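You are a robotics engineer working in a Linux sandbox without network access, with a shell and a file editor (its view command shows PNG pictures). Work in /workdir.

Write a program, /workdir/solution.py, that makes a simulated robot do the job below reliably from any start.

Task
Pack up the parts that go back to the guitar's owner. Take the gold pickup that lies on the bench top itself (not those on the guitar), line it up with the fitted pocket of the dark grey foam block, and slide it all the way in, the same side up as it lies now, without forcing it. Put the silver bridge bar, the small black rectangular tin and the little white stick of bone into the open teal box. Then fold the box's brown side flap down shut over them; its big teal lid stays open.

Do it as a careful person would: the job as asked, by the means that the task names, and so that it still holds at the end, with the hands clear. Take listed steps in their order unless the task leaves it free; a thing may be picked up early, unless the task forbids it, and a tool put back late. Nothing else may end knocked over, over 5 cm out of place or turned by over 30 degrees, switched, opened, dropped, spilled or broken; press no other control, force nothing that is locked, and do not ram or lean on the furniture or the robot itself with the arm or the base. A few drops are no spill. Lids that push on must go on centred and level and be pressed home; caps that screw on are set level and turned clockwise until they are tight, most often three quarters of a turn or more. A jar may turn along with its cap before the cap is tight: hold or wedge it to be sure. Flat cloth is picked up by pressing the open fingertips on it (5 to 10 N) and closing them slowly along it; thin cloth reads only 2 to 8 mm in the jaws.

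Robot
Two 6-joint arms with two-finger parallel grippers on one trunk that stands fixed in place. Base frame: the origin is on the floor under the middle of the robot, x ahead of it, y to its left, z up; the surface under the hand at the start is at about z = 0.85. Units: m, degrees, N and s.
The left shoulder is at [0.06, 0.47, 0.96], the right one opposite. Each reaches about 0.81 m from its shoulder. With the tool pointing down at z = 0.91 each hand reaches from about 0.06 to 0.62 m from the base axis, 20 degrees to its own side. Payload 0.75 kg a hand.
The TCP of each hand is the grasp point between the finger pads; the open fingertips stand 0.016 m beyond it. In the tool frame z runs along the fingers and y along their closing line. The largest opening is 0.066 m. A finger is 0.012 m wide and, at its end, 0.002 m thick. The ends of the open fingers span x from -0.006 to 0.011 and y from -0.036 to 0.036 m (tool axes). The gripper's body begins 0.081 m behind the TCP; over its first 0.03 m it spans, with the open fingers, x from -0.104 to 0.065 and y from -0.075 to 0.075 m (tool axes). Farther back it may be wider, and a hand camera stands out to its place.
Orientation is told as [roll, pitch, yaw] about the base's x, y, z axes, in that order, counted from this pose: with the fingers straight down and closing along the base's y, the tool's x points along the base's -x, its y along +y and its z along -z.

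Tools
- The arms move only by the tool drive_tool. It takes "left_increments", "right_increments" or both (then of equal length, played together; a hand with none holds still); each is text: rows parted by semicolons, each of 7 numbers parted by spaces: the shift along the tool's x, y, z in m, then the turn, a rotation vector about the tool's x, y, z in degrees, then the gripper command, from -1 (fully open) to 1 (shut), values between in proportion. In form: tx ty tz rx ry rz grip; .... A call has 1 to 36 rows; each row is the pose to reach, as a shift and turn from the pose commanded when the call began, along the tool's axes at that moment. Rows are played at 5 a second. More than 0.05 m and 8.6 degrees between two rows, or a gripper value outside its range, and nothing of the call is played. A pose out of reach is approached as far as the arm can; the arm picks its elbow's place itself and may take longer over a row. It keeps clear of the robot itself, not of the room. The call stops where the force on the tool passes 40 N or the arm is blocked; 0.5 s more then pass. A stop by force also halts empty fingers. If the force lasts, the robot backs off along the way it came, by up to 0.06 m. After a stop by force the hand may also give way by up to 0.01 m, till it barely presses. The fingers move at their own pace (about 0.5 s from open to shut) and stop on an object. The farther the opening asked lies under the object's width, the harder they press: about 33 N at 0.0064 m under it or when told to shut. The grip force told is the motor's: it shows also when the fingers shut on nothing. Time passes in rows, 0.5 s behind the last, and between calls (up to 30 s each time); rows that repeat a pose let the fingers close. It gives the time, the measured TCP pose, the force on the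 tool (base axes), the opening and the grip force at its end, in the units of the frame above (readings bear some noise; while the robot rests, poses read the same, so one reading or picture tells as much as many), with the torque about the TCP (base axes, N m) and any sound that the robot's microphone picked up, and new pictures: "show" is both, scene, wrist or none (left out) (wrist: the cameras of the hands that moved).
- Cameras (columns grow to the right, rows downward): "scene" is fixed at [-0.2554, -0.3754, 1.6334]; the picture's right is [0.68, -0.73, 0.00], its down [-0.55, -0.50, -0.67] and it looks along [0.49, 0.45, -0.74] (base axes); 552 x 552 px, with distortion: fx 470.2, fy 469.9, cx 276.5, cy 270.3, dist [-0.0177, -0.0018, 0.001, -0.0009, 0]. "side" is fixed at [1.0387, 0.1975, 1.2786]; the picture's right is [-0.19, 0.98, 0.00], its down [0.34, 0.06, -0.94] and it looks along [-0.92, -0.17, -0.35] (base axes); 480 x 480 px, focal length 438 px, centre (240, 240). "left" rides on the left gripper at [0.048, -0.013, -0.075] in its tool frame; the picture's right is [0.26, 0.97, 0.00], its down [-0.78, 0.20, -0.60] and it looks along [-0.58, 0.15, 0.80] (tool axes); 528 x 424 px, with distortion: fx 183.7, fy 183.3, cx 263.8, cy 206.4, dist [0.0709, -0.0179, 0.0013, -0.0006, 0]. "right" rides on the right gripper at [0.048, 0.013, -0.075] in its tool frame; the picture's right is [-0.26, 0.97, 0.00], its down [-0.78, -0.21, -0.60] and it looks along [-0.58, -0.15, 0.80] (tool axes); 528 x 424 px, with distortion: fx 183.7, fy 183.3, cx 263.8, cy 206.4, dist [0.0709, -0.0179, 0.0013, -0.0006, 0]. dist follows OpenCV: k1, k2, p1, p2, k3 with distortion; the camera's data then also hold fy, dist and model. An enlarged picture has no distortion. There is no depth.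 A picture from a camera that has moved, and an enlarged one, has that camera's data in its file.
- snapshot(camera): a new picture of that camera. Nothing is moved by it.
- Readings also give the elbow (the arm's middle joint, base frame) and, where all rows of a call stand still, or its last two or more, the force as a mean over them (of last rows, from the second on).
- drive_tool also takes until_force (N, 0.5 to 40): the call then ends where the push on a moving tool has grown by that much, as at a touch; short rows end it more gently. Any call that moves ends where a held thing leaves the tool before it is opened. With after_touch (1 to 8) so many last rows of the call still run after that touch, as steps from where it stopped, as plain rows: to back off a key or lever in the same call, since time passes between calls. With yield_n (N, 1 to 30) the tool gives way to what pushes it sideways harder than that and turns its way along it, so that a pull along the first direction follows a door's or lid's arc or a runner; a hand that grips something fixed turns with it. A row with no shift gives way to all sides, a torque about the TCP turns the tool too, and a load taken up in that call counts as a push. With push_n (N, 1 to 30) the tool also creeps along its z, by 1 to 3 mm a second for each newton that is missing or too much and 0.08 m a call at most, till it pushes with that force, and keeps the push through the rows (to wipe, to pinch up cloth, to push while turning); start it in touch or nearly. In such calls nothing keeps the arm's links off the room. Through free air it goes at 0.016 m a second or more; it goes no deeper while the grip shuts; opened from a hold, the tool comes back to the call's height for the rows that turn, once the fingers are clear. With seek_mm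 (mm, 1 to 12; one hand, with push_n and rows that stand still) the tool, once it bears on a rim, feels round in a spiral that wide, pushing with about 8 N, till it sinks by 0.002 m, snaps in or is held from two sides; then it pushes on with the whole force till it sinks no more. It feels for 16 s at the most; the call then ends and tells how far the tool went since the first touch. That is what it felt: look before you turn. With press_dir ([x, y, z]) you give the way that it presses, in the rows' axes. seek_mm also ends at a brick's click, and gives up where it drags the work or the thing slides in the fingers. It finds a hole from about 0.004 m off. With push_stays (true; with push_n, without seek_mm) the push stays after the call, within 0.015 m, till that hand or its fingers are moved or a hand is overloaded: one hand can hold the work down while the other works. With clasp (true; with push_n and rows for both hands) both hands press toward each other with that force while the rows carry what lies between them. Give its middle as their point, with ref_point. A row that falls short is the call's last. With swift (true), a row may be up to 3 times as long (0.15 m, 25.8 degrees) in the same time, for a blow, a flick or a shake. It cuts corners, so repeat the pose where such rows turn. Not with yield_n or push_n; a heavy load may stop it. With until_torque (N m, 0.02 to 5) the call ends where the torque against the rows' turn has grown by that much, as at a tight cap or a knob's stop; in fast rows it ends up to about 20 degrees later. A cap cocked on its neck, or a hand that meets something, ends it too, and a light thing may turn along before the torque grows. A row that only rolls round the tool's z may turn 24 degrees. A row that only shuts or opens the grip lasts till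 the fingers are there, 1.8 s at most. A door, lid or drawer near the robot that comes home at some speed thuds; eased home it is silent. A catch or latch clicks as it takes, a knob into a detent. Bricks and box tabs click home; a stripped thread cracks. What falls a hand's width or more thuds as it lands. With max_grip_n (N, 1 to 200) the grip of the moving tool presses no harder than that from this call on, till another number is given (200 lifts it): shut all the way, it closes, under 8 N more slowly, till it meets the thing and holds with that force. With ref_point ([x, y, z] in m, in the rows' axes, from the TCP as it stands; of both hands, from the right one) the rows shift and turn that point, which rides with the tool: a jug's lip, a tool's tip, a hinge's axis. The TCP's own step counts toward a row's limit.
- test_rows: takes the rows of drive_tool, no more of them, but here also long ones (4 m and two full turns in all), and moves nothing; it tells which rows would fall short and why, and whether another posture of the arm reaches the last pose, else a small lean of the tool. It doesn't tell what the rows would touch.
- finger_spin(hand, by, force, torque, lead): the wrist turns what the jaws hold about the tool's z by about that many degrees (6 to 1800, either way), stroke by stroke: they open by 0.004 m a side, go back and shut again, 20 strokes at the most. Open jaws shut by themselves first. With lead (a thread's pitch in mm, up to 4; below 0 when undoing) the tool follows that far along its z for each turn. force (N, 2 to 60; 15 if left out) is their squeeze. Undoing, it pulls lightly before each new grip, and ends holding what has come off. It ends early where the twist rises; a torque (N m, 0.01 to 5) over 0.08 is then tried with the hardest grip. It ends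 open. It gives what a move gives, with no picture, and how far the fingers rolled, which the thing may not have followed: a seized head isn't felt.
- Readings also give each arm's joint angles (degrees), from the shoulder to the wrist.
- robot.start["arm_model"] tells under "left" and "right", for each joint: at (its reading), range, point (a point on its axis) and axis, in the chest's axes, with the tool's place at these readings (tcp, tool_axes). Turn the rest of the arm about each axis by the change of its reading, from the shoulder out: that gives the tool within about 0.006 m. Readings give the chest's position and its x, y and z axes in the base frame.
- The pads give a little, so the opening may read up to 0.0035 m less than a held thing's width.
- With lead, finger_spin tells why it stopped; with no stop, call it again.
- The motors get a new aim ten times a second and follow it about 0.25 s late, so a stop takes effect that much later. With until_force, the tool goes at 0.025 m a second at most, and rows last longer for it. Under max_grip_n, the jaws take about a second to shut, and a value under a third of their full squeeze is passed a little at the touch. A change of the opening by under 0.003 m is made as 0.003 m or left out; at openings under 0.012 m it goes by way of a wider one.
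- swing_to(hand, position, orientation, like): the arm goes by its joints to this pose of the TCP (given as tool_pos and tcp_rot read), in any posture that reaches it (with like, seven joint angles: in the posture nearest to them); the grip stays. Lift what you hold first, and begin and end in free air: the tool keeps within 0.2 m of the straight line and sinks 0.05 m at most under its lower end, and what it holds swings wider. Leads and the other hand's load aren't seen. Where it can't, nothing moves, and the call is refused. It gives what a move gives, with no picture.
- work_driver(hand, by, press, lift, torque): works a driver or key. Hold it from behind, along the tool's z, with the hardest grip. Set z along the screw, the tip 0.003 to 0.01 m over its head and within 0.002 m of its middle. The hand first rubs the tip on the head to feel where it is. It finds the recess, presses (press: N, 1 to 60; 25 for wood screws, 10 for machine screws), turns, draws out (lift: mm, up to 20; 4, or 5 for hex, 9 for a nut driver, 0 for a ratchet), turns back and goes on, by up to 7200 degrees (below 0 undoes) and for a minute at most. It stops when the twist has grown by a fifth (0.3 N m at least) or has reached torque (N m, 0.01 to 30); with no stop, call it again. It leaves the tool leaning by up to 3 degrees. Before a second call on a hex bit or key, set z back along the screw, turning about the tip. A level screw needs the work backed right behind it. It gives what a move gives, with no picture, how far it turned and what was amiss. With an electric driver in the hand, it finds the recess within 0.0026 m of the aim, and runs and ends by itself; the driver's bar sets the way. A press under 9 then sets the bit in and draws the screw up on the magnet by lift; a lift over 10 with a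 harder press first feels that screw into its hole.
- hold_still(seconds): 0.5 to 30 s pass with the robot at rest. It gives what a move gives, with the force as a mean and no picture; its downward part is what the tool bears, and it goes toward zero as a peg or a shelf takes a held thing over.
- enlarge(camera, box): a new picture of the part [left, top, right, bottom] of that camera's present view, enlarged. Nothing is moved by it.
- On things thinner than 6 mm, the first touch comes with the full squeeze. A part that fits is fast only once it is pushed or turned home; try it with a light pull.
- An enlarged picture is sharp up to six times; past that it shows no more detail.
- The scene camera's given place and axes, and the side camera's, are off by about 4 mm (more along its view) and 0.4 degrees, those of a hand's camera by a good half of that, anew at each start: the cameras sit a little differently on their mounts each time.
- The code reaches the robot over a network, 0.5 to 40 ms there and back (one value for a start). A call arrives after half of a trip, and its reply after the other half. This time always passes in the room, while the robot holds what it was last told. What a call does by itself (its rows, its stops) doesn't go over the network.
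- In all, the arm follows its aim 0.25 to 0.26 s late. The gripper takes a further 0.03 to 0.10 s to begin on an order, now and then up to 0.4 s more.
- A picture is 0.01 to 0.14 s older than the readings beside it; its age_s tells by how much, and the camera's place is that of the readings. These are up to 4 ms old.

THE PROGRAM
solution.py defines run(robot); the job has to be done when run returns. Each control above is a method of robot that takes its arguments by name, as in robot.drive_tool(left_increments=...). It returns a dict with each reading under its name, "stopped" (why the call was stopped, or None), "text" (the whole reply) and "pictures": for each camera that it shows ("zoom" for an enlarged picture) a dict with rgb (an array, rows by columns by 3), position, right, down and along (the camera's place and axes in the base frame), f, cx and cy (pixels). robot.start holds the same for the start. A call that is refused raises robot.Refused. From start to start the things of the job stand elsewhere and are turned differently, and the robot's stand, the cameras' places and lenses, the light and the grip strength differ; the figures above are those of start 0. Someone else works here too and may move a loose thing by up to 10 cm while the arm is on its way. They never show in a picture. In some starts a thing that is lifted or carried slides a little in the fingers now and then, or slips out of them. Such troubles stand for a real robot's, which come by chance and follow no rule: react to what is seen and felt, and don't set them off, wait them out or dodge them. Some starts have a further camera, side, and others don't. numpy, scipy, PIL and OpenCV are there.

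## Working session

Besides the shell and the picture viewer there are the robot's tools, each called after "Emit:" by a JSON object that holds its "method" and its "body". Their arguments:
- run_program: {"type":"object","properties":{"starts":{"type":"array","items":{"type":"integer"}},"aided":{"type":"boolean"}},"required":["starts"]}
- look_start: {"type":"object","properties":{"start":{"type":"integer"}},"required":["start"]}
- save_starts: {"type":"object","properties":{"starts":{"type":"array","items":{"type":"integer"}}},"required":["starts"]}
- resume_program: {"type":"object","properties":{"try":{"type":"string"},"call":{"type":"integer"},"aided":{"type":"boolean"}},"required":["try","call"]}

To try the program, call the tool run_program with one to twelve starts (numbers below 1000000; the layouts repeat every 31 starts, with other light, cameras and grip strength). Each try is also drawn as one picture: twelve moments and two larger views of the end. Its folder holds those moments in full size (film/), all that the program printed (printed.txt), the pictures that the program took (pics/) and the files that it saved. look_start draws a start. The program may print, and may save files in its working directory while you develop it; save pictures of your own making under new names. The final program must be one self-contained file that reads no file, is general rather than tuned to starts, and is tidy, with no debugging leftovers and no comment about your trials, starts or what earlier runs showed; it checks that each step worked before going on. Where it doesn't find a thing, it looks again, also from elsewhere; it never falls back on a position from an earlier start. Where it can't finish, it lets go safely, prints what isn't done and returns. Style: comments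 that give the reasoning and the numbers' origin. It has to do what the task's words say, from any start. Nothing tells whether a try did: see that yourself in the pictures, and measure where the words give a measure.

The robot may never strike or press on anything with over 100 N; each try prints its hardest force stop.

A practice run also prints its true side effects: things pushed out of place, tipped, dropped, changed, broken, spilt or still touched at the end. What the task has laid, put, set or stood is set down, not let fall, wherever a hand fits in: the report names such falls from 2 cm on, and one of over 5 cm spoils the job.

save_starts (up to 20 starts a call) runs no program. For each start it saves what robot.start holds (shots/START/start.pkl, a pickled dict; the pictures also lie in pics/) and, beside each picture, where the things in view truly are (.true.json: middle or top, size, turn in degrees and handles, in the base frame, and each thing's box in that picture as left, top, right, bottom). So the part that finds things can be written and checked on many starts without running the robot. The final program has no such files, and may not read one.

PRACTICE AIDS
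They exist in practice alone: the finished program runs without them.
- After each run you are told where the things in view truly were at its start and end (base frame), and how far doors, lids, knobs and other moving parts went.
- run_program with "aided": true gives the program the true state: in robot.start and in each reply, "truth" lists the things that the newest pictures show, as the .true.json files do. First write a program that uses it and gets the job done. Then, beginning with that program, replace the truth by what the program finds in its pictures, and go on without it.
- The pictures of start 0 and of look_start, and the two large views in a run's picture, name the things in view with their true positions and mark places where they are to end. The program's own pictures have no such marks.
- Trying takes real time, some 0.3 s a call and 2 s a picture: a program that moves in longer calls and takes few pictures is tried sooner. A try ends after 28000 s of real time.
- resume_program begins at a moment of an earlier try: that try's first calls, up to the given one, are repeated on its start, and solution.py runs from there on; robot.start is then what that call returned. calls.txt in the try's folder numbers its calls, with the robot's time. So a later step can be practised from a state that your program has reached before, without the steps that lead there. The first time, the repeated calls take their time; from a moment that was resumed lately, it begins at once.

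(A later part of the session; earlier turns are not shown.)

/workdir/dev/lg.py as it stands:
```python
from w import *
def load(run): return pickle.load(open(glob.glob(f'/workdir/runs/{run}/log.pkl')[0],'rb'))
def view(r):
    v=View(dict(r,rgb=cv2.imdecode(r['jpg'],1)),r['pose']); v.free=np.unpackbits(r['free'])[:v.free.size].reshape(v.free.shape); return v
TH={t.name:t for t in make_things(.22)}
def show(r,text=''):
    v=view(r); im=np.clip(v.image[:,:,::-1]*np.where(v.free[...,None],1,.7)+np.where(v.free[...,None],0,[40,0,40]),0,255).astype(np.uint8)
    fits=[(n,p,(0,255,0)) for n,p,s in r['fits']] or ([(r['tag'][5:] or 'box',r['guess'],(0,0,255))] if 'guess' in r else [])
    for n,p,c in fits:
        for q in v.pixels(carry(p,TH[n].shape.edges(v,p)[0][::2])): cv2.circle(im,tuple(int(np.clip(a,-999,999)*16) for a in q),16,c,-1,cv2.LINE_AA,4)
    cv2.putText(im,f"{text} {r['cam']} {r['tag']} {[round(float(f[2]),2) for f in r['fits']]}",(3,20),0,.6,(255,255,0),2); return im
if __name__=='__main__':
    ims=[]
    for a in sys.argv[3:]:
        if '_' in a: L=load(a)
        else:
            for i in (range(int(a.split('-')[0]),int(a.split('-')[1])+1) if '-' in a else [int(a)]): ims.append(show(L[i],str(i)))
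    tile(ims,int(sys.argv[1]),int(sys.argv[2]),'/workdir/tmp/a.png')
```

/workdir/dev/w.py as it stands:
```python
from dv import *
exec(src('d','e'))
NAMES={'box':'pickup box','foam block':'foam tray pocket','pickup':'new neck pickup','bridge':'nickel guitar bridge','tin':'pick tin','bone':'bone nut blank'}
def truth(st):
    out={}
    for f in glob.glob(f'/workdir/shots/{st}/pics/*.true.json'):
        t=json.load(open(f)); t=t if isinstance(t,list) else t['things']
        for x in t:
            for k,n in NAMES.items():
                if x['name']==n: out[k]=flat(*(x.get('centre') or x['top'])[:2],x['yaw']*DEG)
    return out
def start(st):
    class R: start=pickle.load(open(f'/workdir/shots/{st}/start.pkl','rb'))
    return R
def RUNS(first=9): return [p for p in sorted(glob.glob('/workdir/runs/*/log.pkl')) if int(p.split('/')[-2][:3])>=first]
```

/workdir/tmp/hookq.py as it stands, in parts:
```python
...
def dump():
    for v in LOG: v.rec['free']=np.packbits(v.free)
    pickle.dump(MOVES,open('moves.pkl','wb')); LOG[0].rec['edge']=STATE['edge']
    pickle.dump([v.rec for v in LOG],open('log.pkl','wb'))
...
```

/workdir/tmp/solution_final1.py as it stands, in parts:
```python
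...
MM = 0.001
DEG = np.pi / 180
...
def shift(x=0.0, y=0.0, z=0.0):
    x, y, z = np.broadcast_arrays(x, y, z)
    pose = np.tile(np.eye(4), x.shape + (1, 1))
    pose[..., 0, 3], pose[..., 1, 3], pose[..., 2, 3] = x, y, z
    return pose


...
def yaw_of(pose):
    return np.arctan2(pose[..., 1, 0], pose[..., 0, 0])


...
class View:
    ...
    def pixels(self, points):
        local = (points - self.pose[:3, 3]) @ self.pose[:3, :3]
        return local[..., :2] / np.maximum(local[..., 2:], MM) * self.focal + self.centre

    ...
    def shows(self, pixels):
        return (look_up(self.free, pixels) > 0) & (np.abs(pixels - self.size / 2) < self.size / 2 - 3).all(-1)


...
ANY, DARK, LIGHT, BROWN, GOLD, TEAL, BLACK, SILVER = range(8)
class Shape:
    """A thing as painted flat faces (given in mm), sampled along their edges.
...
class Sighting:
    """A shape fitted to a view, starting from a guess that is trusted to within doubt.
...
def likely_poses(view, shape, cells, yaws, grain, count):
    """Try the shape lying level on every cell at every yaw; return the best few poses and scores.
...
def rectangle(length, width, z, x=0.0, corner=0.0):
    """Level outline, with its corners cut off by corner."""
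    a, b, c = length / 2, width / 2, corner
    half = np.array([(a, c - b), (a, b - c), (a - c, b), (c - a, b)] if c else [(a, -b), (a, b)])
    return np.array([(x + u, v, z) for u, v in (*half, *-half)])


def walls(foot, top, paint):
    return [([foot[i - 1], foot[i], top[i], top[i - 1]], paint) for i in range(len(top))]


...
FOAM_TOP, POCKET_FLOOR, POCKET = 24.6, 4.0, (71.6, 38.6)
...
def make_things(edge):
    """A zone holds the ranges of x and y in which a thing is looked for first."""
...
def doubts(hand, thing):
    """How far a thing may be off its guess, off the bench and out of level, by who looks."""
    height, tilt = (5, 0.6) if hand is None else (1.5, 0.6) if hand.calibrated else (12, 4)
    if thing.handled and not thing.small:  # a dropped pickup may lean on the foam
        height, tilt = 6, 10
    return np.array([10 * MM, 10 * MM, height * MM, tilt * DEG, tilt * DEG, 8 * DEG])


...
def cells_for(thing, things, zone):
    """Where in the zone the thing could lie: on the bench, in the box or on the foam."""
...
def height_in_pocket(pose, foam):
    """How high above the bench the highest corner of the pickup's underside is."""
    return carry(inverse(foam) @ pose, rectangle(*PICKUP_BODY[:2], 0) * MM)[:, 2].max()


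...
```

View /workdir/tmp/a.png

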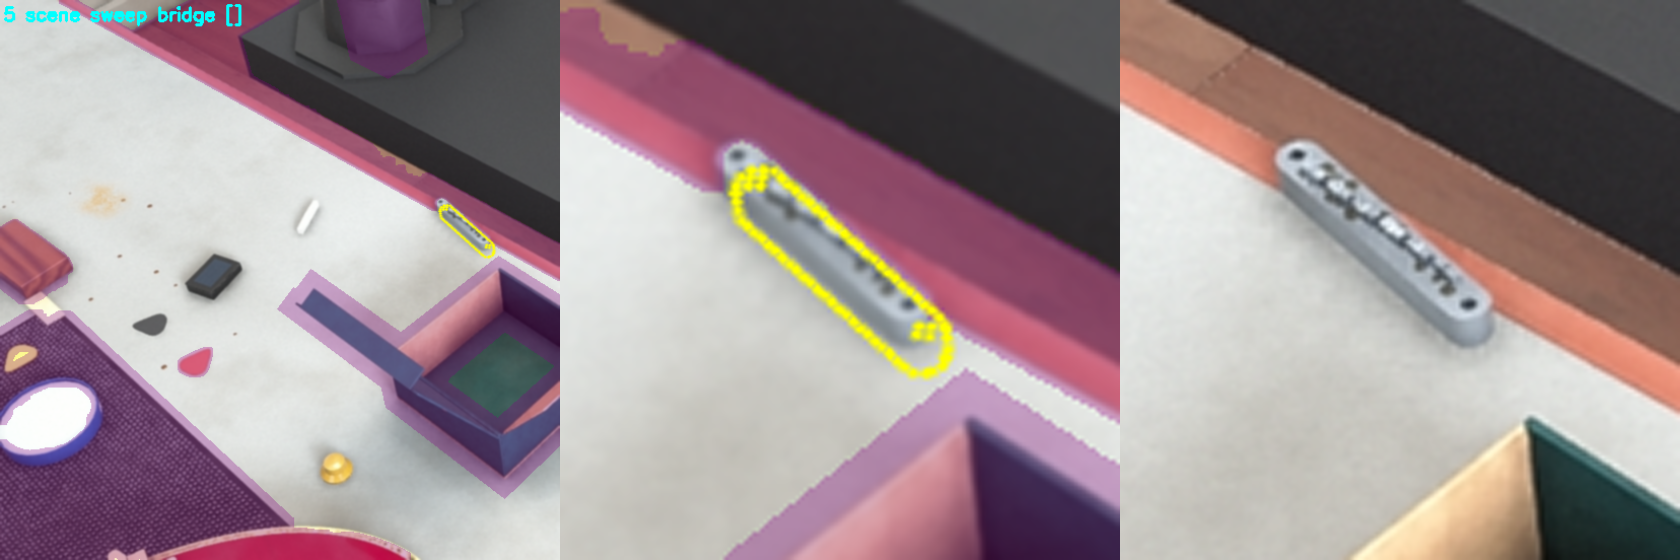

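```bash
cd /workdir && cat > dev/q2.py <<'E'
from lg import *
exec(src('g'))
np.set_printoptions(precision=3,suppress=True)
L=load('043_start146')
things=make_things(L[0]['edge']); TH={t.name:t for t in things}
for i in (5,63):
    r=L[i]; v=view(r); thing=TH['bridge']
    cells=cells_for(thing,things,r['zone'])
    print(i,r['tag'],r['truth']['bridge'][:2,3],cells.min(0),cells.max(0))
    for pose,score in likely_poses(v,thing.shape,cells,thing.yaws,thing.grain,8):
        f=Sighting(v,thing.shape,pose,doubts(None,thing),1.5*thing.grain)
        print(pose[:2,3],round(yaw_of(pose)/DEG),round(score,2),round(f.support,2),len(f.points),f.pose[:3,3])
    near=cells[np.linalg.norm(cells[:,:2]-r['truth']['bridge'][:2,3],axis=1)<.025]
    print('near',len(near),v.shows(v.pixels(near)).sum())
    for pose,score in likely_poses(v,thing.shape,near,thing.yaws,thing.grain,3):
        f=Sighting(v,thing.shape,pose,doubts(None,thing),1.5*thing.grain)
        print(pose[:2,3],round(yaw_of(pose)/DEG),round(score,2),round(f.support,2),len(f.points),f.pose[:3,3])
    v.free[:]=1
    for pose,score in likely_poses(v,thing.shape,near,thing.yaws,thing.grain,3):
        f=Sighting(v,thing.shape,pose,doubts(None,thing),1.5*thing.grain)
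        print('free',pose[:2,3],round(yaw_of(pose)/DEG),round(score,2),round(f.support,2),len(f.points),f.pose[:3,3])
E
OMP_NUM_THREADS=1 python3 dev/q2.py; sed -n 30,200p runs/043_start146/printed.txt | cut -c1-140 | grep -v calib | sed -n 30,120p
```

```text
5 sweep bridge [ 0.277 -0.128] [ 0.258 -0.5    0.85 ] [ 0.555 -0.023  0.85 ]
[ 0.525 -0.269] 159 0.48 0.31 142 [ 0.524 -0.269  0.848]
[ 0.486 -0.266] 15 0.47 0.43 152 [ 0.487 -0.268  0.851]
[ 0.483 -0.287] 159 0.44 0.28 151 [ 0.486 -0.287  0.85 ]
[ 0.459 -0.308] 103 0.43 0.32 151 [ 0.462 -0.308  0.85 ]
[ 0.492 -0.29 ] 108 0.43 0.42 151 [ 0.491 -0.29   0.85 ]
[ 0.267 -0.128] 77 0.43 0.62 74 [ 0.269 -0.126  0.849]
[ 0.264 -0.143] 77 0.42 0.58 62 [ 0.264 -0.144  0.85 ]
[ 0.495 -0.269] 175 0.41 0.37 146 [ 0.493 -0.267  0.851]
near 211 175
[ 0.267 -0.128] 77 0.43 0.62 74 [ 0.269 -0.126  0.849]
[ 0.264 -0.143] 77 0.43 0.58 62 [ 0.264 -0.144  0.85 ]
[ 0.27  -0.116] 82 0.37 0.57 74 [ 0.271 -0.116  0.85 ]
free [ 0.267 -0.143] 82 0.6 0.55 152 [ 0.269 -0.145  0.85 ]
free [ 0.27  -0.131] 82 0.53 0.56 151 [ 0.271 -0.134  0.851]
free [ 0.27 -0.11] 93 0.46 0.49 142 [ 0.271 -0.108  0.851]
63 sweep bridge [ 0.277 -0.128] [ 0.258 -0.58   0.85 ] [0.597 0.059 0.85 ]
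[ 0.573 -0.289] 154 0.56 0.4 98 [ 0.573 -0.287  0.85 ]
[ 0.525 -0.271] 159 0.47 0.28 142 [ 0.522 -0.267  0.85 ]
[ 0.57  -0.265] 21 0.47 0.32 94 [ 0.574 -0.267  0.85 ]
[ 0.486 -0.265] 15 0.46 0.39 152 [ 0.487 -0.268  0.851]
[ 0.483 -0.286] 154 0.45 0.27 151 [ 0.486 -0.287  0.85 ]
[ 0.459 -0.307] 103 0.44 0.36 151 [ 0.462 -0.307  0.85 ]
[ 0.495 -0.295] 103 0.44 0.38 149 [ 0.491 -0.295  0.849]
[ 0.564 -0.298] 129 0.44 0.2 104 [ 0.567 -0.298  0.85 ]
near 206 169
[ 0.267 -0.136] 77 0.42 0.65 70 [ 0.268 -0.137  0.851]
[ 0.264 -0.148] 77 0.39 0.57 54 [ 0.265 -0.148  0.85 ]
[ 0.27  -0.118] 82 0.39 0.56 76 [ 0.271 -0.12   0.851]
free [ 0.27  -0.148] 82 0.63 0.83 148 [ 0.272 -0.144  0.852]
free [ 0.273 -0.136] 77 0.53 0.95 148 [ 0.276 -0.134  0.855]
free [ 0.27  -0.118] 82 0.47 0.56 142 [ 0.272 -0.118  0.851]
  touch miss [ 0.3 -0.1 -0.7] F [-1.1, 0.6, 7.0]
  touch miss [-0.1  0.  -1.7] F [-9.3, 7.3, 6.4]
  touch miss [-0.7  0.8 -3.1] F [-3.3, 1.3, 16.5]
Trouble: the pickup had stuck on its way down the pocket.
  [31] t128 l spot foam block 0.86 d[ 0.5  0.2 -0. ] err [-5.8 -0.6  1.9] yaw 0.6
  [32] seated False 0.83 h 13.6 ([0.854, 0.884], 0)
  [33] t128 l spot pickup 0.81 d[ 1.   0.  -0.2] err [-5.8 -1.3 14. ] yaw 0.6
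  grip 0.0
  touch miss [-0.4  0.6  0.9] F [0.9, -1.2, 6.5]
  touch miss [-0.   0.5  1. ] F [0.3, -2.2, 6.1]
  touch miss [-0.3  0.8  0.2] F [1.9, 0.0, 5.9]
  touch miss [0.  0.5 0.5] F [1.6, -1.4, 6.7]
  touch miss [-0.3  0.9 -0.8] F [0.9, -0.9, 7.5]
  touch miss [-0.5  0.9 -1.4] F [-3.2, 2.3, 10.4]
  touch miss [-1.1  1.3 -3.4] F [1.8, -3.3, 18.4]
Trouble: the pickup had stuck on its way down the pocket.
  [34] t153 l spot foam block 0.86 d[ 0.1 -0.3 -0. ] err [-5.7 -0.8  1.9] yaw 0.5
  [35] seated False 0.77 h 13.5 ([0.854, 0.884], 0)
  [36] t153 l spot pickup 0.79 d[ 0.1 -0.2 -0.4] err [-6.7 -0.5 13.6] yaw 1.4
  grip 0.0
  touch miss [1.1 0.3 0.1] F [1.2, -1.4, 5.8]
  touch miss [ 0.7  0.6 -0.4] F [-0.8, 0.0, 5.4]
  touch miss [0.5 0.6 0.2] F [0.4, -0.1, 5.5]
  touch miss [ 0.7  0.3 -0.2] F [-1.0, 0.2, 5.6]
  touch miss [ 0.1  0.6 -0.8] F [0.1, 0.1, 9.6]
  touch miss [-0.2  0.9 -1.8] F [2.3, -3.0, 17.7]
  touch miss [-0.8  1.4 -3.6] F [1.8, -3.6, 20.5]
Trouble: the pickup had stuck on its way down the pocket.
  [37] t179 l spot foam block 0.86 d[-0.1  0.   0.2] err [-5.8 -0.8  2.1] yaw 0.5
  [38] seated False 0.84 h 13.2 ([0.854, 0.884], 0)
  [39] t179 l spot pickup 0.85 d[ 0.1 -0.1  0.2] err [-6.7 -0.6 13.7] yaw 1.4
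  grip 0.0
  touch miss [-0.  -0.1  1.2] F [-2.6, 0.7, 2.7]
  touch miss [0.4 0.1 0.1] F [2.2, -2.1, 4.8]
  touch miss [-0.3  0.4  0.3] F [-6.7, 4.7, 1.1]
  touch miss [-0.2  0.5 -0.7] F [2.9, -0.5, 6.3]
  touch miss [-0.4  0.4 -0.8] F [-1.5, -1.6, 7.8]
  touch miss [-0.6  0.6 -1.9] F [0.5, 0.0, 14.2]
  touch miss [-0.9  0.8 -3.5] F [-3.9, 3.4, 16.7]
Trouble: the pickup had stuck on its way down the pocket.
  [40] t208 l spot foam block 0.87 d[ 0.3 -0.4  0.1] err [-6.5 -1.2  2.1] yaw 0.4
  [41] seated False 0.81 h 13.2 ([0.854, 0.884], 0)
  [42] t208 l spot pickup 0.82 d[ 0.3 -0.3 -0.3] err [-7.4  0.  13.4] yaw 1.3
  grip 0.0
  touch miss [ 0.2  0.2 -0.1] F [1.3, -1.3, 6.8]
  touch miss [0.3 0.1 0.2] F [0.9, -2.6, 5.7]
  touch miss [-0.3  0.5  1.2] F [0.9, -2.4, 5.6]
  touch miss [-0.2  0.2 -0.4] F [-1.1, 0.5, 5.1]
  touch miss [-0.8  0.8 -1. ] F [0.6, -2.2, 10.5]
  touch miss [-1.   1.  -1.9] F [2.9, -3.2, 17.3]
  touch miss [-1.1  1.2 -4. ] F [-1.9, 2.0, 18.4]
Trouble: the pickup had stuck on its way down the pocket.
  [43] t232 l spot foam block 0.88 d[ 0.3  0.1 -0. ] err [-6.2 -1.1  2.1] yaw 1.5
  [44] seated False 0.86 h 13.2 ([0.854, 0.884], 0)
  [45] t232 l spot pickup 0.82 d[-0.1 -0.5 -0. ] err [-7.4 -0.5 13.4] yaw 1.4
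  grip 0.0
  touch miss [0.1 0.1 0.6] F [0.3, 0.7, 6.3]
  touch miss [0.1 0.4 0.2] F [1.6, -1.4, 5.7]
  touch miss [0.1 0.3 0.5] F [1.2, -1.0, 5.3]
  touch miss [-0.5  0.8  0.2] F [0.8, -0.3, 7.5]
  touch miss [-0.4  0.8 -0.9] F [2.3, -2.5, 9.1]
  touch miss [-0.5  1.  -1.9] F [-1.8, 1.9, 14.9]
  touch miss [-0.7  1.2 -3.8] F [2.7, -3.1, 22.5]
Trouble: the pickup had stuck on its way down the pocket.
  [46] t256 l spot foam block 0.86 d[-0.1 -0.6 -0.1] err [-6.3 -0.7  2. ] yaw 1.4
  [47] seated False 0.86 h 13.3 ([0.854, 0.884], 0)
  [48] t256 l spot pickup 0.86 d[-0.1 -0.8 -0.4] err [-7.6 -1.3 13. ] yaw 1.5
  grip 0.0
  touch miss [ 0.2 -0.1 -0.4] F [0.4, -2.0, 5.8]
  touch miss [ 0.5 -0.6  0.8] F [-7.4, 8.3, 0.3]
  touch miss [-0.   0.2 -0.5] F [1.2, 0.2, 6.0]
  touch miss [ 0.1 -0.1 -0. ] F [2.6, -1.0, 6.8]
  touch miss [ 0.1  0.4 -1.1] F [-1.8, 3.2, 9.6]
  touch miss [-0.   0.4 -2.5] F [2.4, 0.1, 19.0]
Trouble: the pickup had stuck on its way down the pocket.
  [49] t278 l spot foam block 0.87 d[0.  0.  0.2] err [-6.3 -0.6  2.2] yaw 1.4
  [50] seated False 0.86 h 13.1 ([0.854, 0.884], 0)
  [51] t278 l spot pickup 0.87 d[-0.   0.  -0.3] err [-7.6 -1.3 12.7] yaw 1.4
  grip 0.0
  touch miss [-0.3  1.1  0.5] F [1.6, 0.0, 5.2]
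  touch miss [0.2 0.4 0.7] F [-0.5, -0.6, 5.2]
  touch miss [0.2 0.1 0.7] F [1.7, -0.8, 6.0]
  touch miss [ 0.2  0.3 -0.4] F [-0.5, -0.1, 7.1]
  touch miss [-0.2  0.6 -0.9] F [0.1, -1.3, 13.8]
  touch miss [-0.3  0.9 -2.6] F [-1.8, 1.7, 17.3]
Trouble: the pickup had stuck on its way down the pocket.
  [52] t300 l spot foam block 0.85 d[ 0.4 -0.1 -0.5] err [-5.9 -0.7  1.8] yaw 1.3
  [53] seated False 0.81 h 11.2 ([0.854, 0.884], 0)
  [54] t300 l spot pickup 0.86 d[0.5 0.1 0.2] err [-7.1 -0.2 12.9] yaw 1.3
  grip 0.0
  touch miss [-0.7 -0.3 -0.9] F [1.3, -0.6, 6.7]
```

```bash
cd /workdir && cat runs/042_start146/printed.txt | cut -c1-150 | uniq -c | head -40; grep -v calib runs/043_start146/printed.txt | sed -n 20,48p | cut -c1-170; grep -v "calib\|touch miss" runs/043_start146/printed.txt | sed -n 72,130p | cut -c1-150; OMP_NUM_THREADS=1 python3 dev/lg.py 3 560 043_start146 26 27 28 29 32 33
```

```text
      1 Trouble: the bridge is not where it was.
      1 Trouble: the right arm was stopped (stopped in row 7 (right hand): the force on the tool passed its limit at 47 N (the readings are from after the sto
      2 Trouble: the bridge is not where it was.
      2 Trouble: the right arm was stopped (stopped in row 5 (right hand): the force on the tool passed its limit at 40 N (the readings are from after the sto
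      1 Trouble: the right arm was stopped (stopped in row 6 (right hand): the force on the tool passed its limit at 46 N (the readings are from after the sto
      3 Trouble: the bridge is not where it was.
      1 Trouble: the right arm was stopped (stopped in row 6 (right hand): the force on the tool passed its limit at 45 N (the readings are from after the sto
      1 Trouble: the right arm was stopped (stopped in row 5 (right hand): the force on the tool passed its limit at 44 N (the readings are from after the sto
      1 Not done: the bridge is not seen in the box; the flap is not shut.
  [15] t55 l spot pickup 0.89 d[-11.8  -3.9  -1.3] err [-4.2 -1.9 -1.3] yaw 0.7
  [16] t59 l spot pickup 0.91 d[-1.  -0.4 -0.8] err [-5.4 -2.4 -0.8] yaw 0.4
  [17] t64 l spot pickup 0.89 d[ 0.4 -0.4 -1.1] err [-5.  -2.6 -1.1] yaw 0.8
== seat_pickup [] t 64.4 cpu 25
  [18] t64 l spot pickup 0.98 d[ 0.3 -0.6 -1.1] err [-5.  -2.4 -1.1] yaw 0.8
  [19] t68 l spot pickup 0.76 d[-0.2 -0.3 -1.1] err [-5.2 -2.8 -2.2] yaw 0.7
  [20] t71 l spot pickup 0.80 d[-0.   0.1  2.6] err [-5.2 -2.7  0.4] yaw 0.6
  touch miss [ 0.1  0.2 -0.7] F [0.5, -1.4, 6.0]
  grip 36.3
  [21] load 0.94 hold [-0.3  0.2 -9.2] [  -0.6   -0.2 -179.9] in foam [-93.4 185.1  36.8] [-0.3 -0.2 96.5] ([0.887, 0.916], 0) 0.854
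   truth moved pickup [  -6. -206.] yaw 84 [0.896, 0.944] 16
  [22] t83 l spot foam block 0.95 d[-2.3 -0.3  1.2] err [-7.5 -1.4  1.2] yaw 1.4
  [23] load 0.89 hold [-0.1  0.2 -9.1] [  -0.6   -0.4 -179.9] in foam [ 5.2  0.8 54.7] [ 13.5   7.6 179.2] ([0.896, 0.944], 16) 0.854
   truth moved pickup [-3. -2.] yaw 0 [0.88, 0.929] 16
  [24] t90 l spot foam block 0.93 d[ 0.2 -0.1  0.2] err [-7.3 -1.5  1.5] yaw 1.4
  [25] load 0.82 hold [-0.1  0.2 -9.1] [  -0.6   -0.4 -179.9] in foam [ 3.1 -2.5 39.4] [ 14.    7.7 180. ] ([0.88, 0.929], 16) 0.854
  contact move miss [-0.5 -0.3 -0.4] F [-10.1, 9.9, -2.5]
  touch miss [-0.5 -0.7  0.6] F [-3.5, 4.2, 2.2]
   truth moved pickup [-5.  9.] yaw 1 [0.854, 0.884] 0
   truth moved foam block [-3.  9.] yaw 1 None None
  [26] t101 l spot foam block 0.91 d[0.1 0.6 0. ] err [-6.8 -1.2  1.5] yaw 0.6
  [27] seated False 0.77 h 9.4 ([0.854, 0.884], 0)
Trouble: the pickup has not slid all the way in.
  [28] t104 l spot foam block 0.86 d[0.5 0.5 0.5] err [-6.3 -0.8  2. ] yaw 0.6
  [29] seated False 0.80 h 13.3 ([0.854, 0.884], 0)
  [30] t104 l spot pickup 0.81 d[ 0.1  0.7 10.2] err [-5.8 -1.3 14.2] yaw 0.6
  grip 0.0
  touch miss [ 0.7  0.1 -0.3] F [1.4, -1.0, 5.6]
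  touch miss [ 0.1  0.5 -0.3] F [0.7, -0.3, 6.2]
  [47] seated False 0.86 h 13.3 ([0.854, 0.884], 0)
  [48] t256 l spot pickup 0.86 d[-0.1 -0.8 -0.4] err [-7.6 -1.3 13. ] yaw 1.5
  grip 0.0
Trouble: the pickup had stuck on its way down the pocket.
  [49] t278 l spot foam block 0.87 d[0.  0.  0.2] err [-6.3 -0.6  2.2] yaw 1.4
  [50] seated False 0.86 h 13.1 ([0.854, 0.884], 0)
  [51] t278 l spot pickup 0.87 d[-0.   0.  -0.3] err [-7.6 -1.3 12.7] yaw 1.4
  grip 0.0
Trouble: the pickup had stuck on its way down the pocket.
  [52] t300 l spot foam block 0.85 d[ 0.4 -0.1 -0.5] err [-5.9 -0.7  1.8] yaw 1.3
  [53] seated False 0.81 h 11.2 ([0.854, 0.884], 0)
  [54] t300 l spot pickup 0.86 d[0.5 0.1 0.2] err [-7.1 -0.2 12.9] yaw 1.3
  grip 0.0
Trouble: the pickup had stuck on its way down the pocket.
== FAILED
== prepare ['bridge'] t 326.9 cpu 33
  [55] t338 r spot box 0.97 d[24.5  4.1  0.3] err [18.6  1.6  0.3] yaw -0.6
  [56] t343 r spot box 0.92 d[-1.1  1.  -2.7] err [-7.6  6.6 -2.7] yaw -1.8
  [57] t349 r spot box 0.85 d[-1.5  3.1  1.8] err [-9.9 11.5  1.8] yaw -0.6
  [58] t352 r spot box 0.86 d[-0.5  0.7  0.1] err [-11.8   7.2   0.1] yaw 0.6
  [59] t358 r spot bridge NONE
  [60] t358 r spot bridge NONE
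  [61] t362 r spot bridge NONE
  [62] sweep right bridge NONE
  [63] sweep scene bridge NONE
  [64] sweep side bridge err [ 167.8 -391.6    0. ] yaw 54.4
  [65] t375 r spot bridge NONE
  [66] sweep right bridge err [ 265.1 -304.7    0. ] yaw 12.2
  [67] t381 r spot bridge 0.63 d[2.9 0.7 0.2] err [ 267.9 -304.     0.2] yaw 12.4
  [68] t385 r spot bridge NONE
  [69] t385 r spot bridge NONE
  [70] t390 r spot bridge 0.57 d[-0.2  1.5  0.6] err [ 267.6 -300.4    0.6] yaw 12.7
  [71] t394 r spot bridge NONE
  [72] t394 r spot bridge NONE
  [73] t398 r spot bridge 0.63 d[-0.3 -0.8  1.4] err [ 267.5 -302.1    1.4] yaw 12.8
== prepare ['tin'] t 398.1 cpu 54
  [74] t401 r spot tin 1.00 d[-10.3  17.9   0.6] err [-8.9  9.   0.6] yaw 1.1
  [75] t405 r spot tin 1.00 d[-0.9  1.3  0.8] err [-9.8 10.5  0.8] yaw 1.5
  [76] t410 r spot tin 0.74 d[ 0.2 -1.3  0.4] err [-8.3  9.   0.4] yaw 1.1
== prepare ['bone'] t 410.5 cpu 56
  [77] t414 r spot bone 0.96 d[-3.1 23.   0.6] err [-6.6  9.1  0.6] yaw 1.1
  [78] t419 r spot bone 0.78 d[-1.1  0.6 -0.2] err [-7.6  9.9 -0.2] yaw 1.0
  [79] t424 r spot bone 0.95 d[-0.5 -1.   0.7] err [-7.   8.6  0.7] yaw 0.7
== pack ['bridge'] t 423.8 cpu 57
  [80] t428 r spot bridge 0.75 d[ 2.9 12.4  0.5] err [ 270.7 -289.1    0.5] yaw 13.0
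  [81] t434 r spot bridge 0.66 d[ -3.5 -10.7  -0.2] err [ 267.2 -299.8   -0.2] yaw 13.5
  [82] t437 r spot bridge NONE
Trouble: the bridge is not where it was.
  [83] t440 r spot bridge 0.58 d[-0.2  2.3 -0.9] err [ 267.  -297.5   -0.9] yaw 12.8
  [84] t444 r spot bridge 0.57 d[ 0.4 -1.9 -0.4] err [ 267.3 -299.4   -0.4] yaw 12.6
  [85] t446 r spot bridge NONE
Trouble: the bridge is not where it was.
  [86] t450 r spot bridge 0.56 d[-0.   0.2 -0.2] err [ 267.3 -299.2   -0.2] yaw 12.3
  [87] t453 r spot bridge 0.59 d[-0.2 -0.3 -0.6] err [ 267.2 -299.5   -0.6] yaw 12.5
  [88] t456 r spot bridge NONE
Trouble: the bridge is not where it was.
  [89] t460 r spot bridge 0.58 d[-0.  -0.2  0.1] err [ 267.1 -299.7    0.1] yaw 13.0
  [90] t463 r spot bridge 0.61 d[0.1 0.2 0.1] err [ 267.2 -299.5    0.1] yaw 12.6
  [91] t466 r spot bridge NONE
```

View /workdir/tmp/a.png

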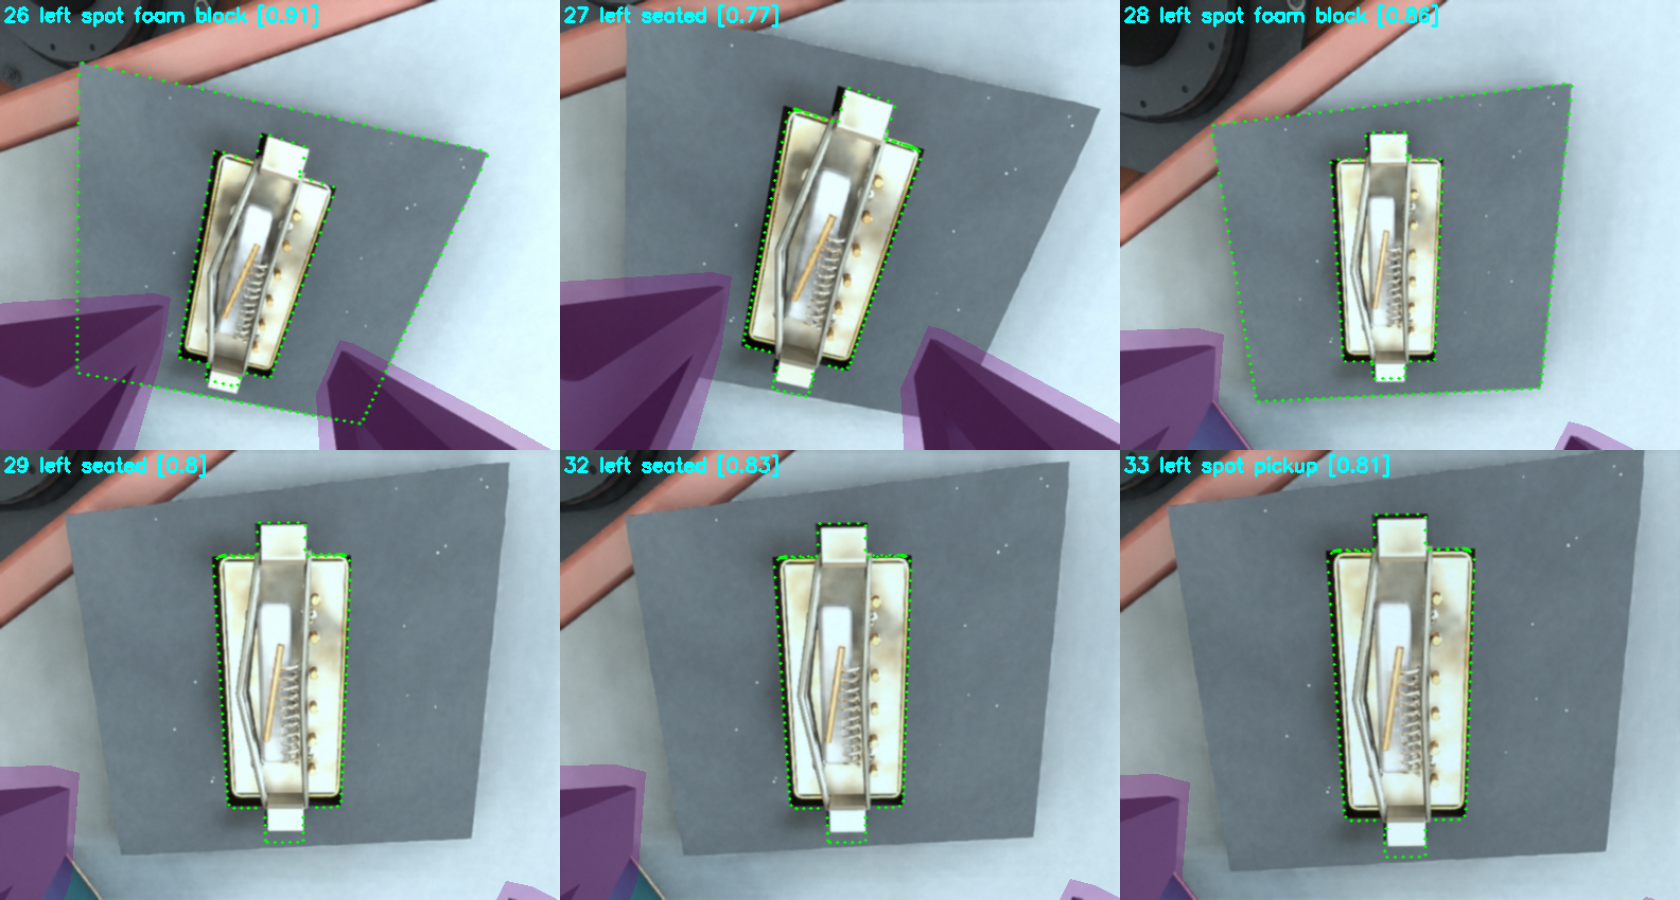

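```bash
cd /workdir && cat > dev/q3.py <<'E'
from lg import *
import re
exec(src('g'))
np.set_printoptions(precision=3,suppress=True)
def variant(paint):
    top, cable = rectangle(70, 37.56, 17.4, corner=1.5), rectangle(72, 24, 25, corner=8)
    faces = [(top, paint), *walls(rectangle(69.8, 36.5, 0.5, corner=1.5), top, paint),
             *((rectangle(8.9, 12.2, 28.8, x), paint) for x in (-38, 38))]
    return Shape(faces, [(cable, paint), *walls(rectangle(68, 24, 17.4, corner=8), cable, paint)])
S=[variant(GOLD),variant(LIGHT)]
out=[]
for p in RUNS():
    txt=open(p.replace('log.pkl','printed.txt')).read()
    m=re.findall(r'\[(\d+)\] seated (\w+) [\d.]+ h ([-\d.]+) \(\[([\d.]+), ([\d.]+)\], (\d+)\)',txt)
    if not m: continue
    L=pickle.load(open(p,'rb'))
    for i,ok,h,foot,top,tilt in m:
        r=L[int(i)]
        if 'foam' not in r: continue
        v=view(r); foam=r['foam']; seat = foam @ shift(z=POCKET_FLOOR * MM); row=[]
        for s in S:
            f=Sighting(v,s,seat,[0.7 * MM, 0.7 * MM, 6 * MM, 3 * DEG, 3 * DEG, DEG], 6 * MM)
            row+=[f.support,height_in_pocket(f.pose,foam)/MM]
        out.append((p.split('/')[-2],int(i),float(foot),float(top),int(tilt),*row))
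pickle.dump(out,open('tmp/seated.pkl','wb'))
a=np.array([o[2:] for o in out]); seated=(a[:,0]<.8555)&(a[:,1]<.8855)&(a[:,0]>.852)
print(len(a),seated.sum())
for k,n in((3,'gold'),(5,'light')):
    print(n,'support',np.percentile(a[seated,k],[0,2,10,50]),'h',np.percentile(a[seated,k+1],[0,2,10,50,90,98,100]))
for o,s in zip(out,seated):
    if not s or o[6]>6.5 or o[8]>6.5 or o[5]<.65 or o[7]<.65: print(s,o[:5],np.round(o[5:],2))
E
OMP_NUM_THREADS=1 python3 dev/q3.py
```

```text
141 92
gold support [0.607 0.622 0.732 0.846] h [-1.26   2.124  3.351  4.724  9.238 13.375 13.612]
light support [0.518 0.562 0.704 0.93 ] h [-2.456 -1.802  0.554  2.457  4.007  5.234  5.781]
False ('011_start3', 56, 0.85, 0.879, 0) [ 0.    4.19  0.12 -5.32]
False ('011_start3', 62, 0.85, 0.879, 0) [ 0.    4.28  0.1  -5.4 ]
False ('011_start3', 87, 0.85, 0.879, 0) [ 0.    4.06  0.11 -5.1 ]
False ('011_start3', 92, 0.85, 0.879, 0) [0.   4.38 0.28 7.84]
False ('011_start4', 17, 0.85, 0.879, 0) [0.04 9.32 0.37 1.35]
True ('011_start9', 23, 0.854, 0.884, 0) [0.8  1.66 0.61 2.46]
False ('012_start21', 22, 0.85, 0.879, 0) [0.08 8.49 0.07 7.43]
True ('012_start4', 27, 0.854, 0.884, 0) [0.76 3.61 0.61 3.07]
True ('013_start5', 27, 0.854, 0.884, 0) [0.71 7.79 0.88 1.74]
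True ('014_start16', 27, 0.854, 0.884, 0) [0.61 3.47 0.56 3.21]
True ('017_start64', 27, 0.854, 0.884, 0) [0.86 4.27 0.61 3.02]
False ('017_start70', 27, 0.854, 0.9, 35) [ 0.72 16.26  0.38  3.17]
False ('017_start70', 29, 0.854, 0.9, 35) [ 0.72 17.07  0.33 -0.4 ]
False ('017_start70', 33, 0.854, 0.9, 35) [0.16 5.83 0.45 3.73]
False ('017_start70', 38, 0.854, 0.9, 35) [0.2  4.11 0.46 5.3 ]
False ('017_start70', 45, 0.854, 0.9, 35) [  0.77  11.33   0.38 -12.3 ]
False ('017_start70', 48, 0.854, 0.9, 35) [ 0.73 19.72  0.36  7.55]
False ('017_start70', 54, 0.854, 0.9, 35) [ 0.75 11.75  0.45 -9.68]
False ('017_start70', 58, 0.854, 0.9, 35) [0.22 8.82 0.24 8.42]
False ('017_start70', 63, 0.854, 0.9, 35) [0.25 7.75 0.24 8.71]
False ('017_start70', 66, 0.854, 0.9, 35) [0.22 5.34 0.23 8.66]
True ('017_start75', 27, 0.854, 0.884, 0) [0.61 4.44 0.56 2.67]
True ('017_start79', 27, 0.854, 0.884, 0) [0.81 2.82 0.57 3.09]
False ('017_start81', 21, 0.85, 0.879, 0) [ 0.14  6.38  0.35 -0.23]
False ('017_start81', 27, 0.85, 0.879, 0) [0.01 7.16 0.38 6.88]
False ('017_start81', 30, 0.85, 0.879, 0) [ 0.11  5.19  0.49 -7.88]
False ('017_start81', 33, 0.85, 0.879, 0) [ 0.13  7.41  0.55 -7.61]
False ('017_start81', 36, 0.85, 0.879, 0) [ 0.12  6.79  0.5  -7.15]
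False ('017_start81', 39, 0.85, 0.879, 0) [ 0.1   6.11  0.49 -7.09]
False ('017_start81', 42, 0.85, 0.879, 0) [ 0.15  9.48  0.52 -7.11]
False ('017_start81', 45, 0.85, 0.879, 0) [ 0.13  1.89  0.52 -7.22]
False ('017_start81', 48, 0.85, 0.879, 0) [ 0.15  5.06  0.52 -7.17]
True ('017_start88', 27, 0.854, 0.884, 0) [0.64 3.45 0.95 0.32]
False ('021_start81', 1, 0.85, 0.879, 0) [ 0.22  7.35  0.53 -7.61]
False ('021_start81', 4, 0.85, 0.879, 0) [0.17 8.55 0.34 0.42]
False ('021_start81', 7, 0.85, 0.879, 0) [0.15 8.5  0.36 0.55]
True ('022_start102', 27, 0.854, 0.884, 0) [0.84 3.58 0.56 2.42]
False ('022_start103', 27, 0.854, 0.9, 36) [ 0.64 11.67  0.52  4.97]
False ('022_start103', 29, 0.854, 0.9, 36) [ 0.63 13.    0.48  5.  ]
False ('022_start103', 34, 0.854, 0.9, 36) [ 0.16  8.95  0.36 -1.64]
False ('022_start103', 40, 0.854, 0.9, 36) [ 0.31 14.5   0.21  5.91]
False ('022_start103', 45, 0.854, 0.9, 36) [ 0.32 15.93  0.22  8.56]
False ('022_start103', 50, 0.854, 0.9, 36) [ 0.28 18.31  0.25  7.45]
False ('022_start103', 55, 0.854, 0.9, 36) [ 0.29 14.1   0.21  6.05]
False ('022_start103', 60, 0.854, 0.9, 36) [0.31 9.77 0.28 6.05]
False ('022_start103', 63, 0.854, 0.9, 36) [ 0.34 13.5   0.2   5.52]
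False ('022_start103', 68, 0.854, 0.9, 36) [ 0.28 11.92  0.31  5.88]
True ('022_start107', 27, 0.854, 0.884, 0) [0.62 4.15 0.74 2.92]
True ('022_start75', 27, 0.854, 0.884, 0) [0.71 6.12 0.52 3.76]
False ('027_start103', 1, 0.854, 0.9, 36) [ 0.67 12.92  0.5   4.84]
False ('027_start103', 5, 0.854, 0.9, 36) [ 0.43 11.34  0.3  10.81]
False ('027_start103', 9, 0.854, 0.9, 36) [ 0.25 11.24  0.09 13.05]
False ('027_start103', 13, 0.854, 0.9, 36) [ 0.15  3.7   0.07 11.05]
False ('028_start103', 1, 0.854, 0.9, 36) [ 0.66 13.74  0.57  5.61]
False ('029_start110', 23, 0.85, 0.879, 0) [ 0.43 11.94  0.39 -0.96]
False ('029_start116', 27, 0.854, 0.9, 35) [  0.58  11.71   0.48 -10.8 ]
False ('029_start116', 29, 0.854, 0.9, 35) [ 0.59  9.15  0.27 -2.67]
False ('033_start129', 21, 0.85, 0.879, 0) [ 0.68 13.76  0.28 -2.16]
False ('039_start143', 21, 0.85, 0.879, 0) [ 0.47 12.84  0.39  1.3 ]
False ('039_start143', 26, 0.85, 0.879, 0) [ 0.44 13.05  0.38  1.47]
True ('039_start144', 26, 0.854, 0.884, 0) [0.8  6.67 0.98 2.77]
True ('043_start146', 27, 0.854, 0.884, 0) [0.77 9.4  0.98 2.68]
True ('043_start146', 29, 0.854, 0.884, 0) [ 0.8  13.33  0.94  0.79]
True ('043_start146', 32, 0.854, 0.884, 0) [ 0.83 13.61  0.96  1.22]
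True ('043_start146', 35, 0.854, 0.884, 0) [ 0.77 13.51  0.99  1.1 ]
True ('043_start146', 38, 0.854, 0.884, 0) [ 0.84 13.24  0.93  0.89]
True ('043_start146', 41, 0.854, 0.884, 0) [ 0.81 13.24  0.95  0.69]
True ('043_start146', 44, 0.854, 0.884, 0) [ 0.86 13.24  0.93  0.78]
True ('043_start146', 47, 0.854, 0.884, 0) [ 0.86 13.34  0.99  0.96]
True ('043_start146', 50, 0.854, 0.884, 0) [ 0.86 13.09  0.96  0.91]
True ('043_start146', 53, 0.854, 0.884, 0) [ 0.81 11.21  0.96  1.08]
```

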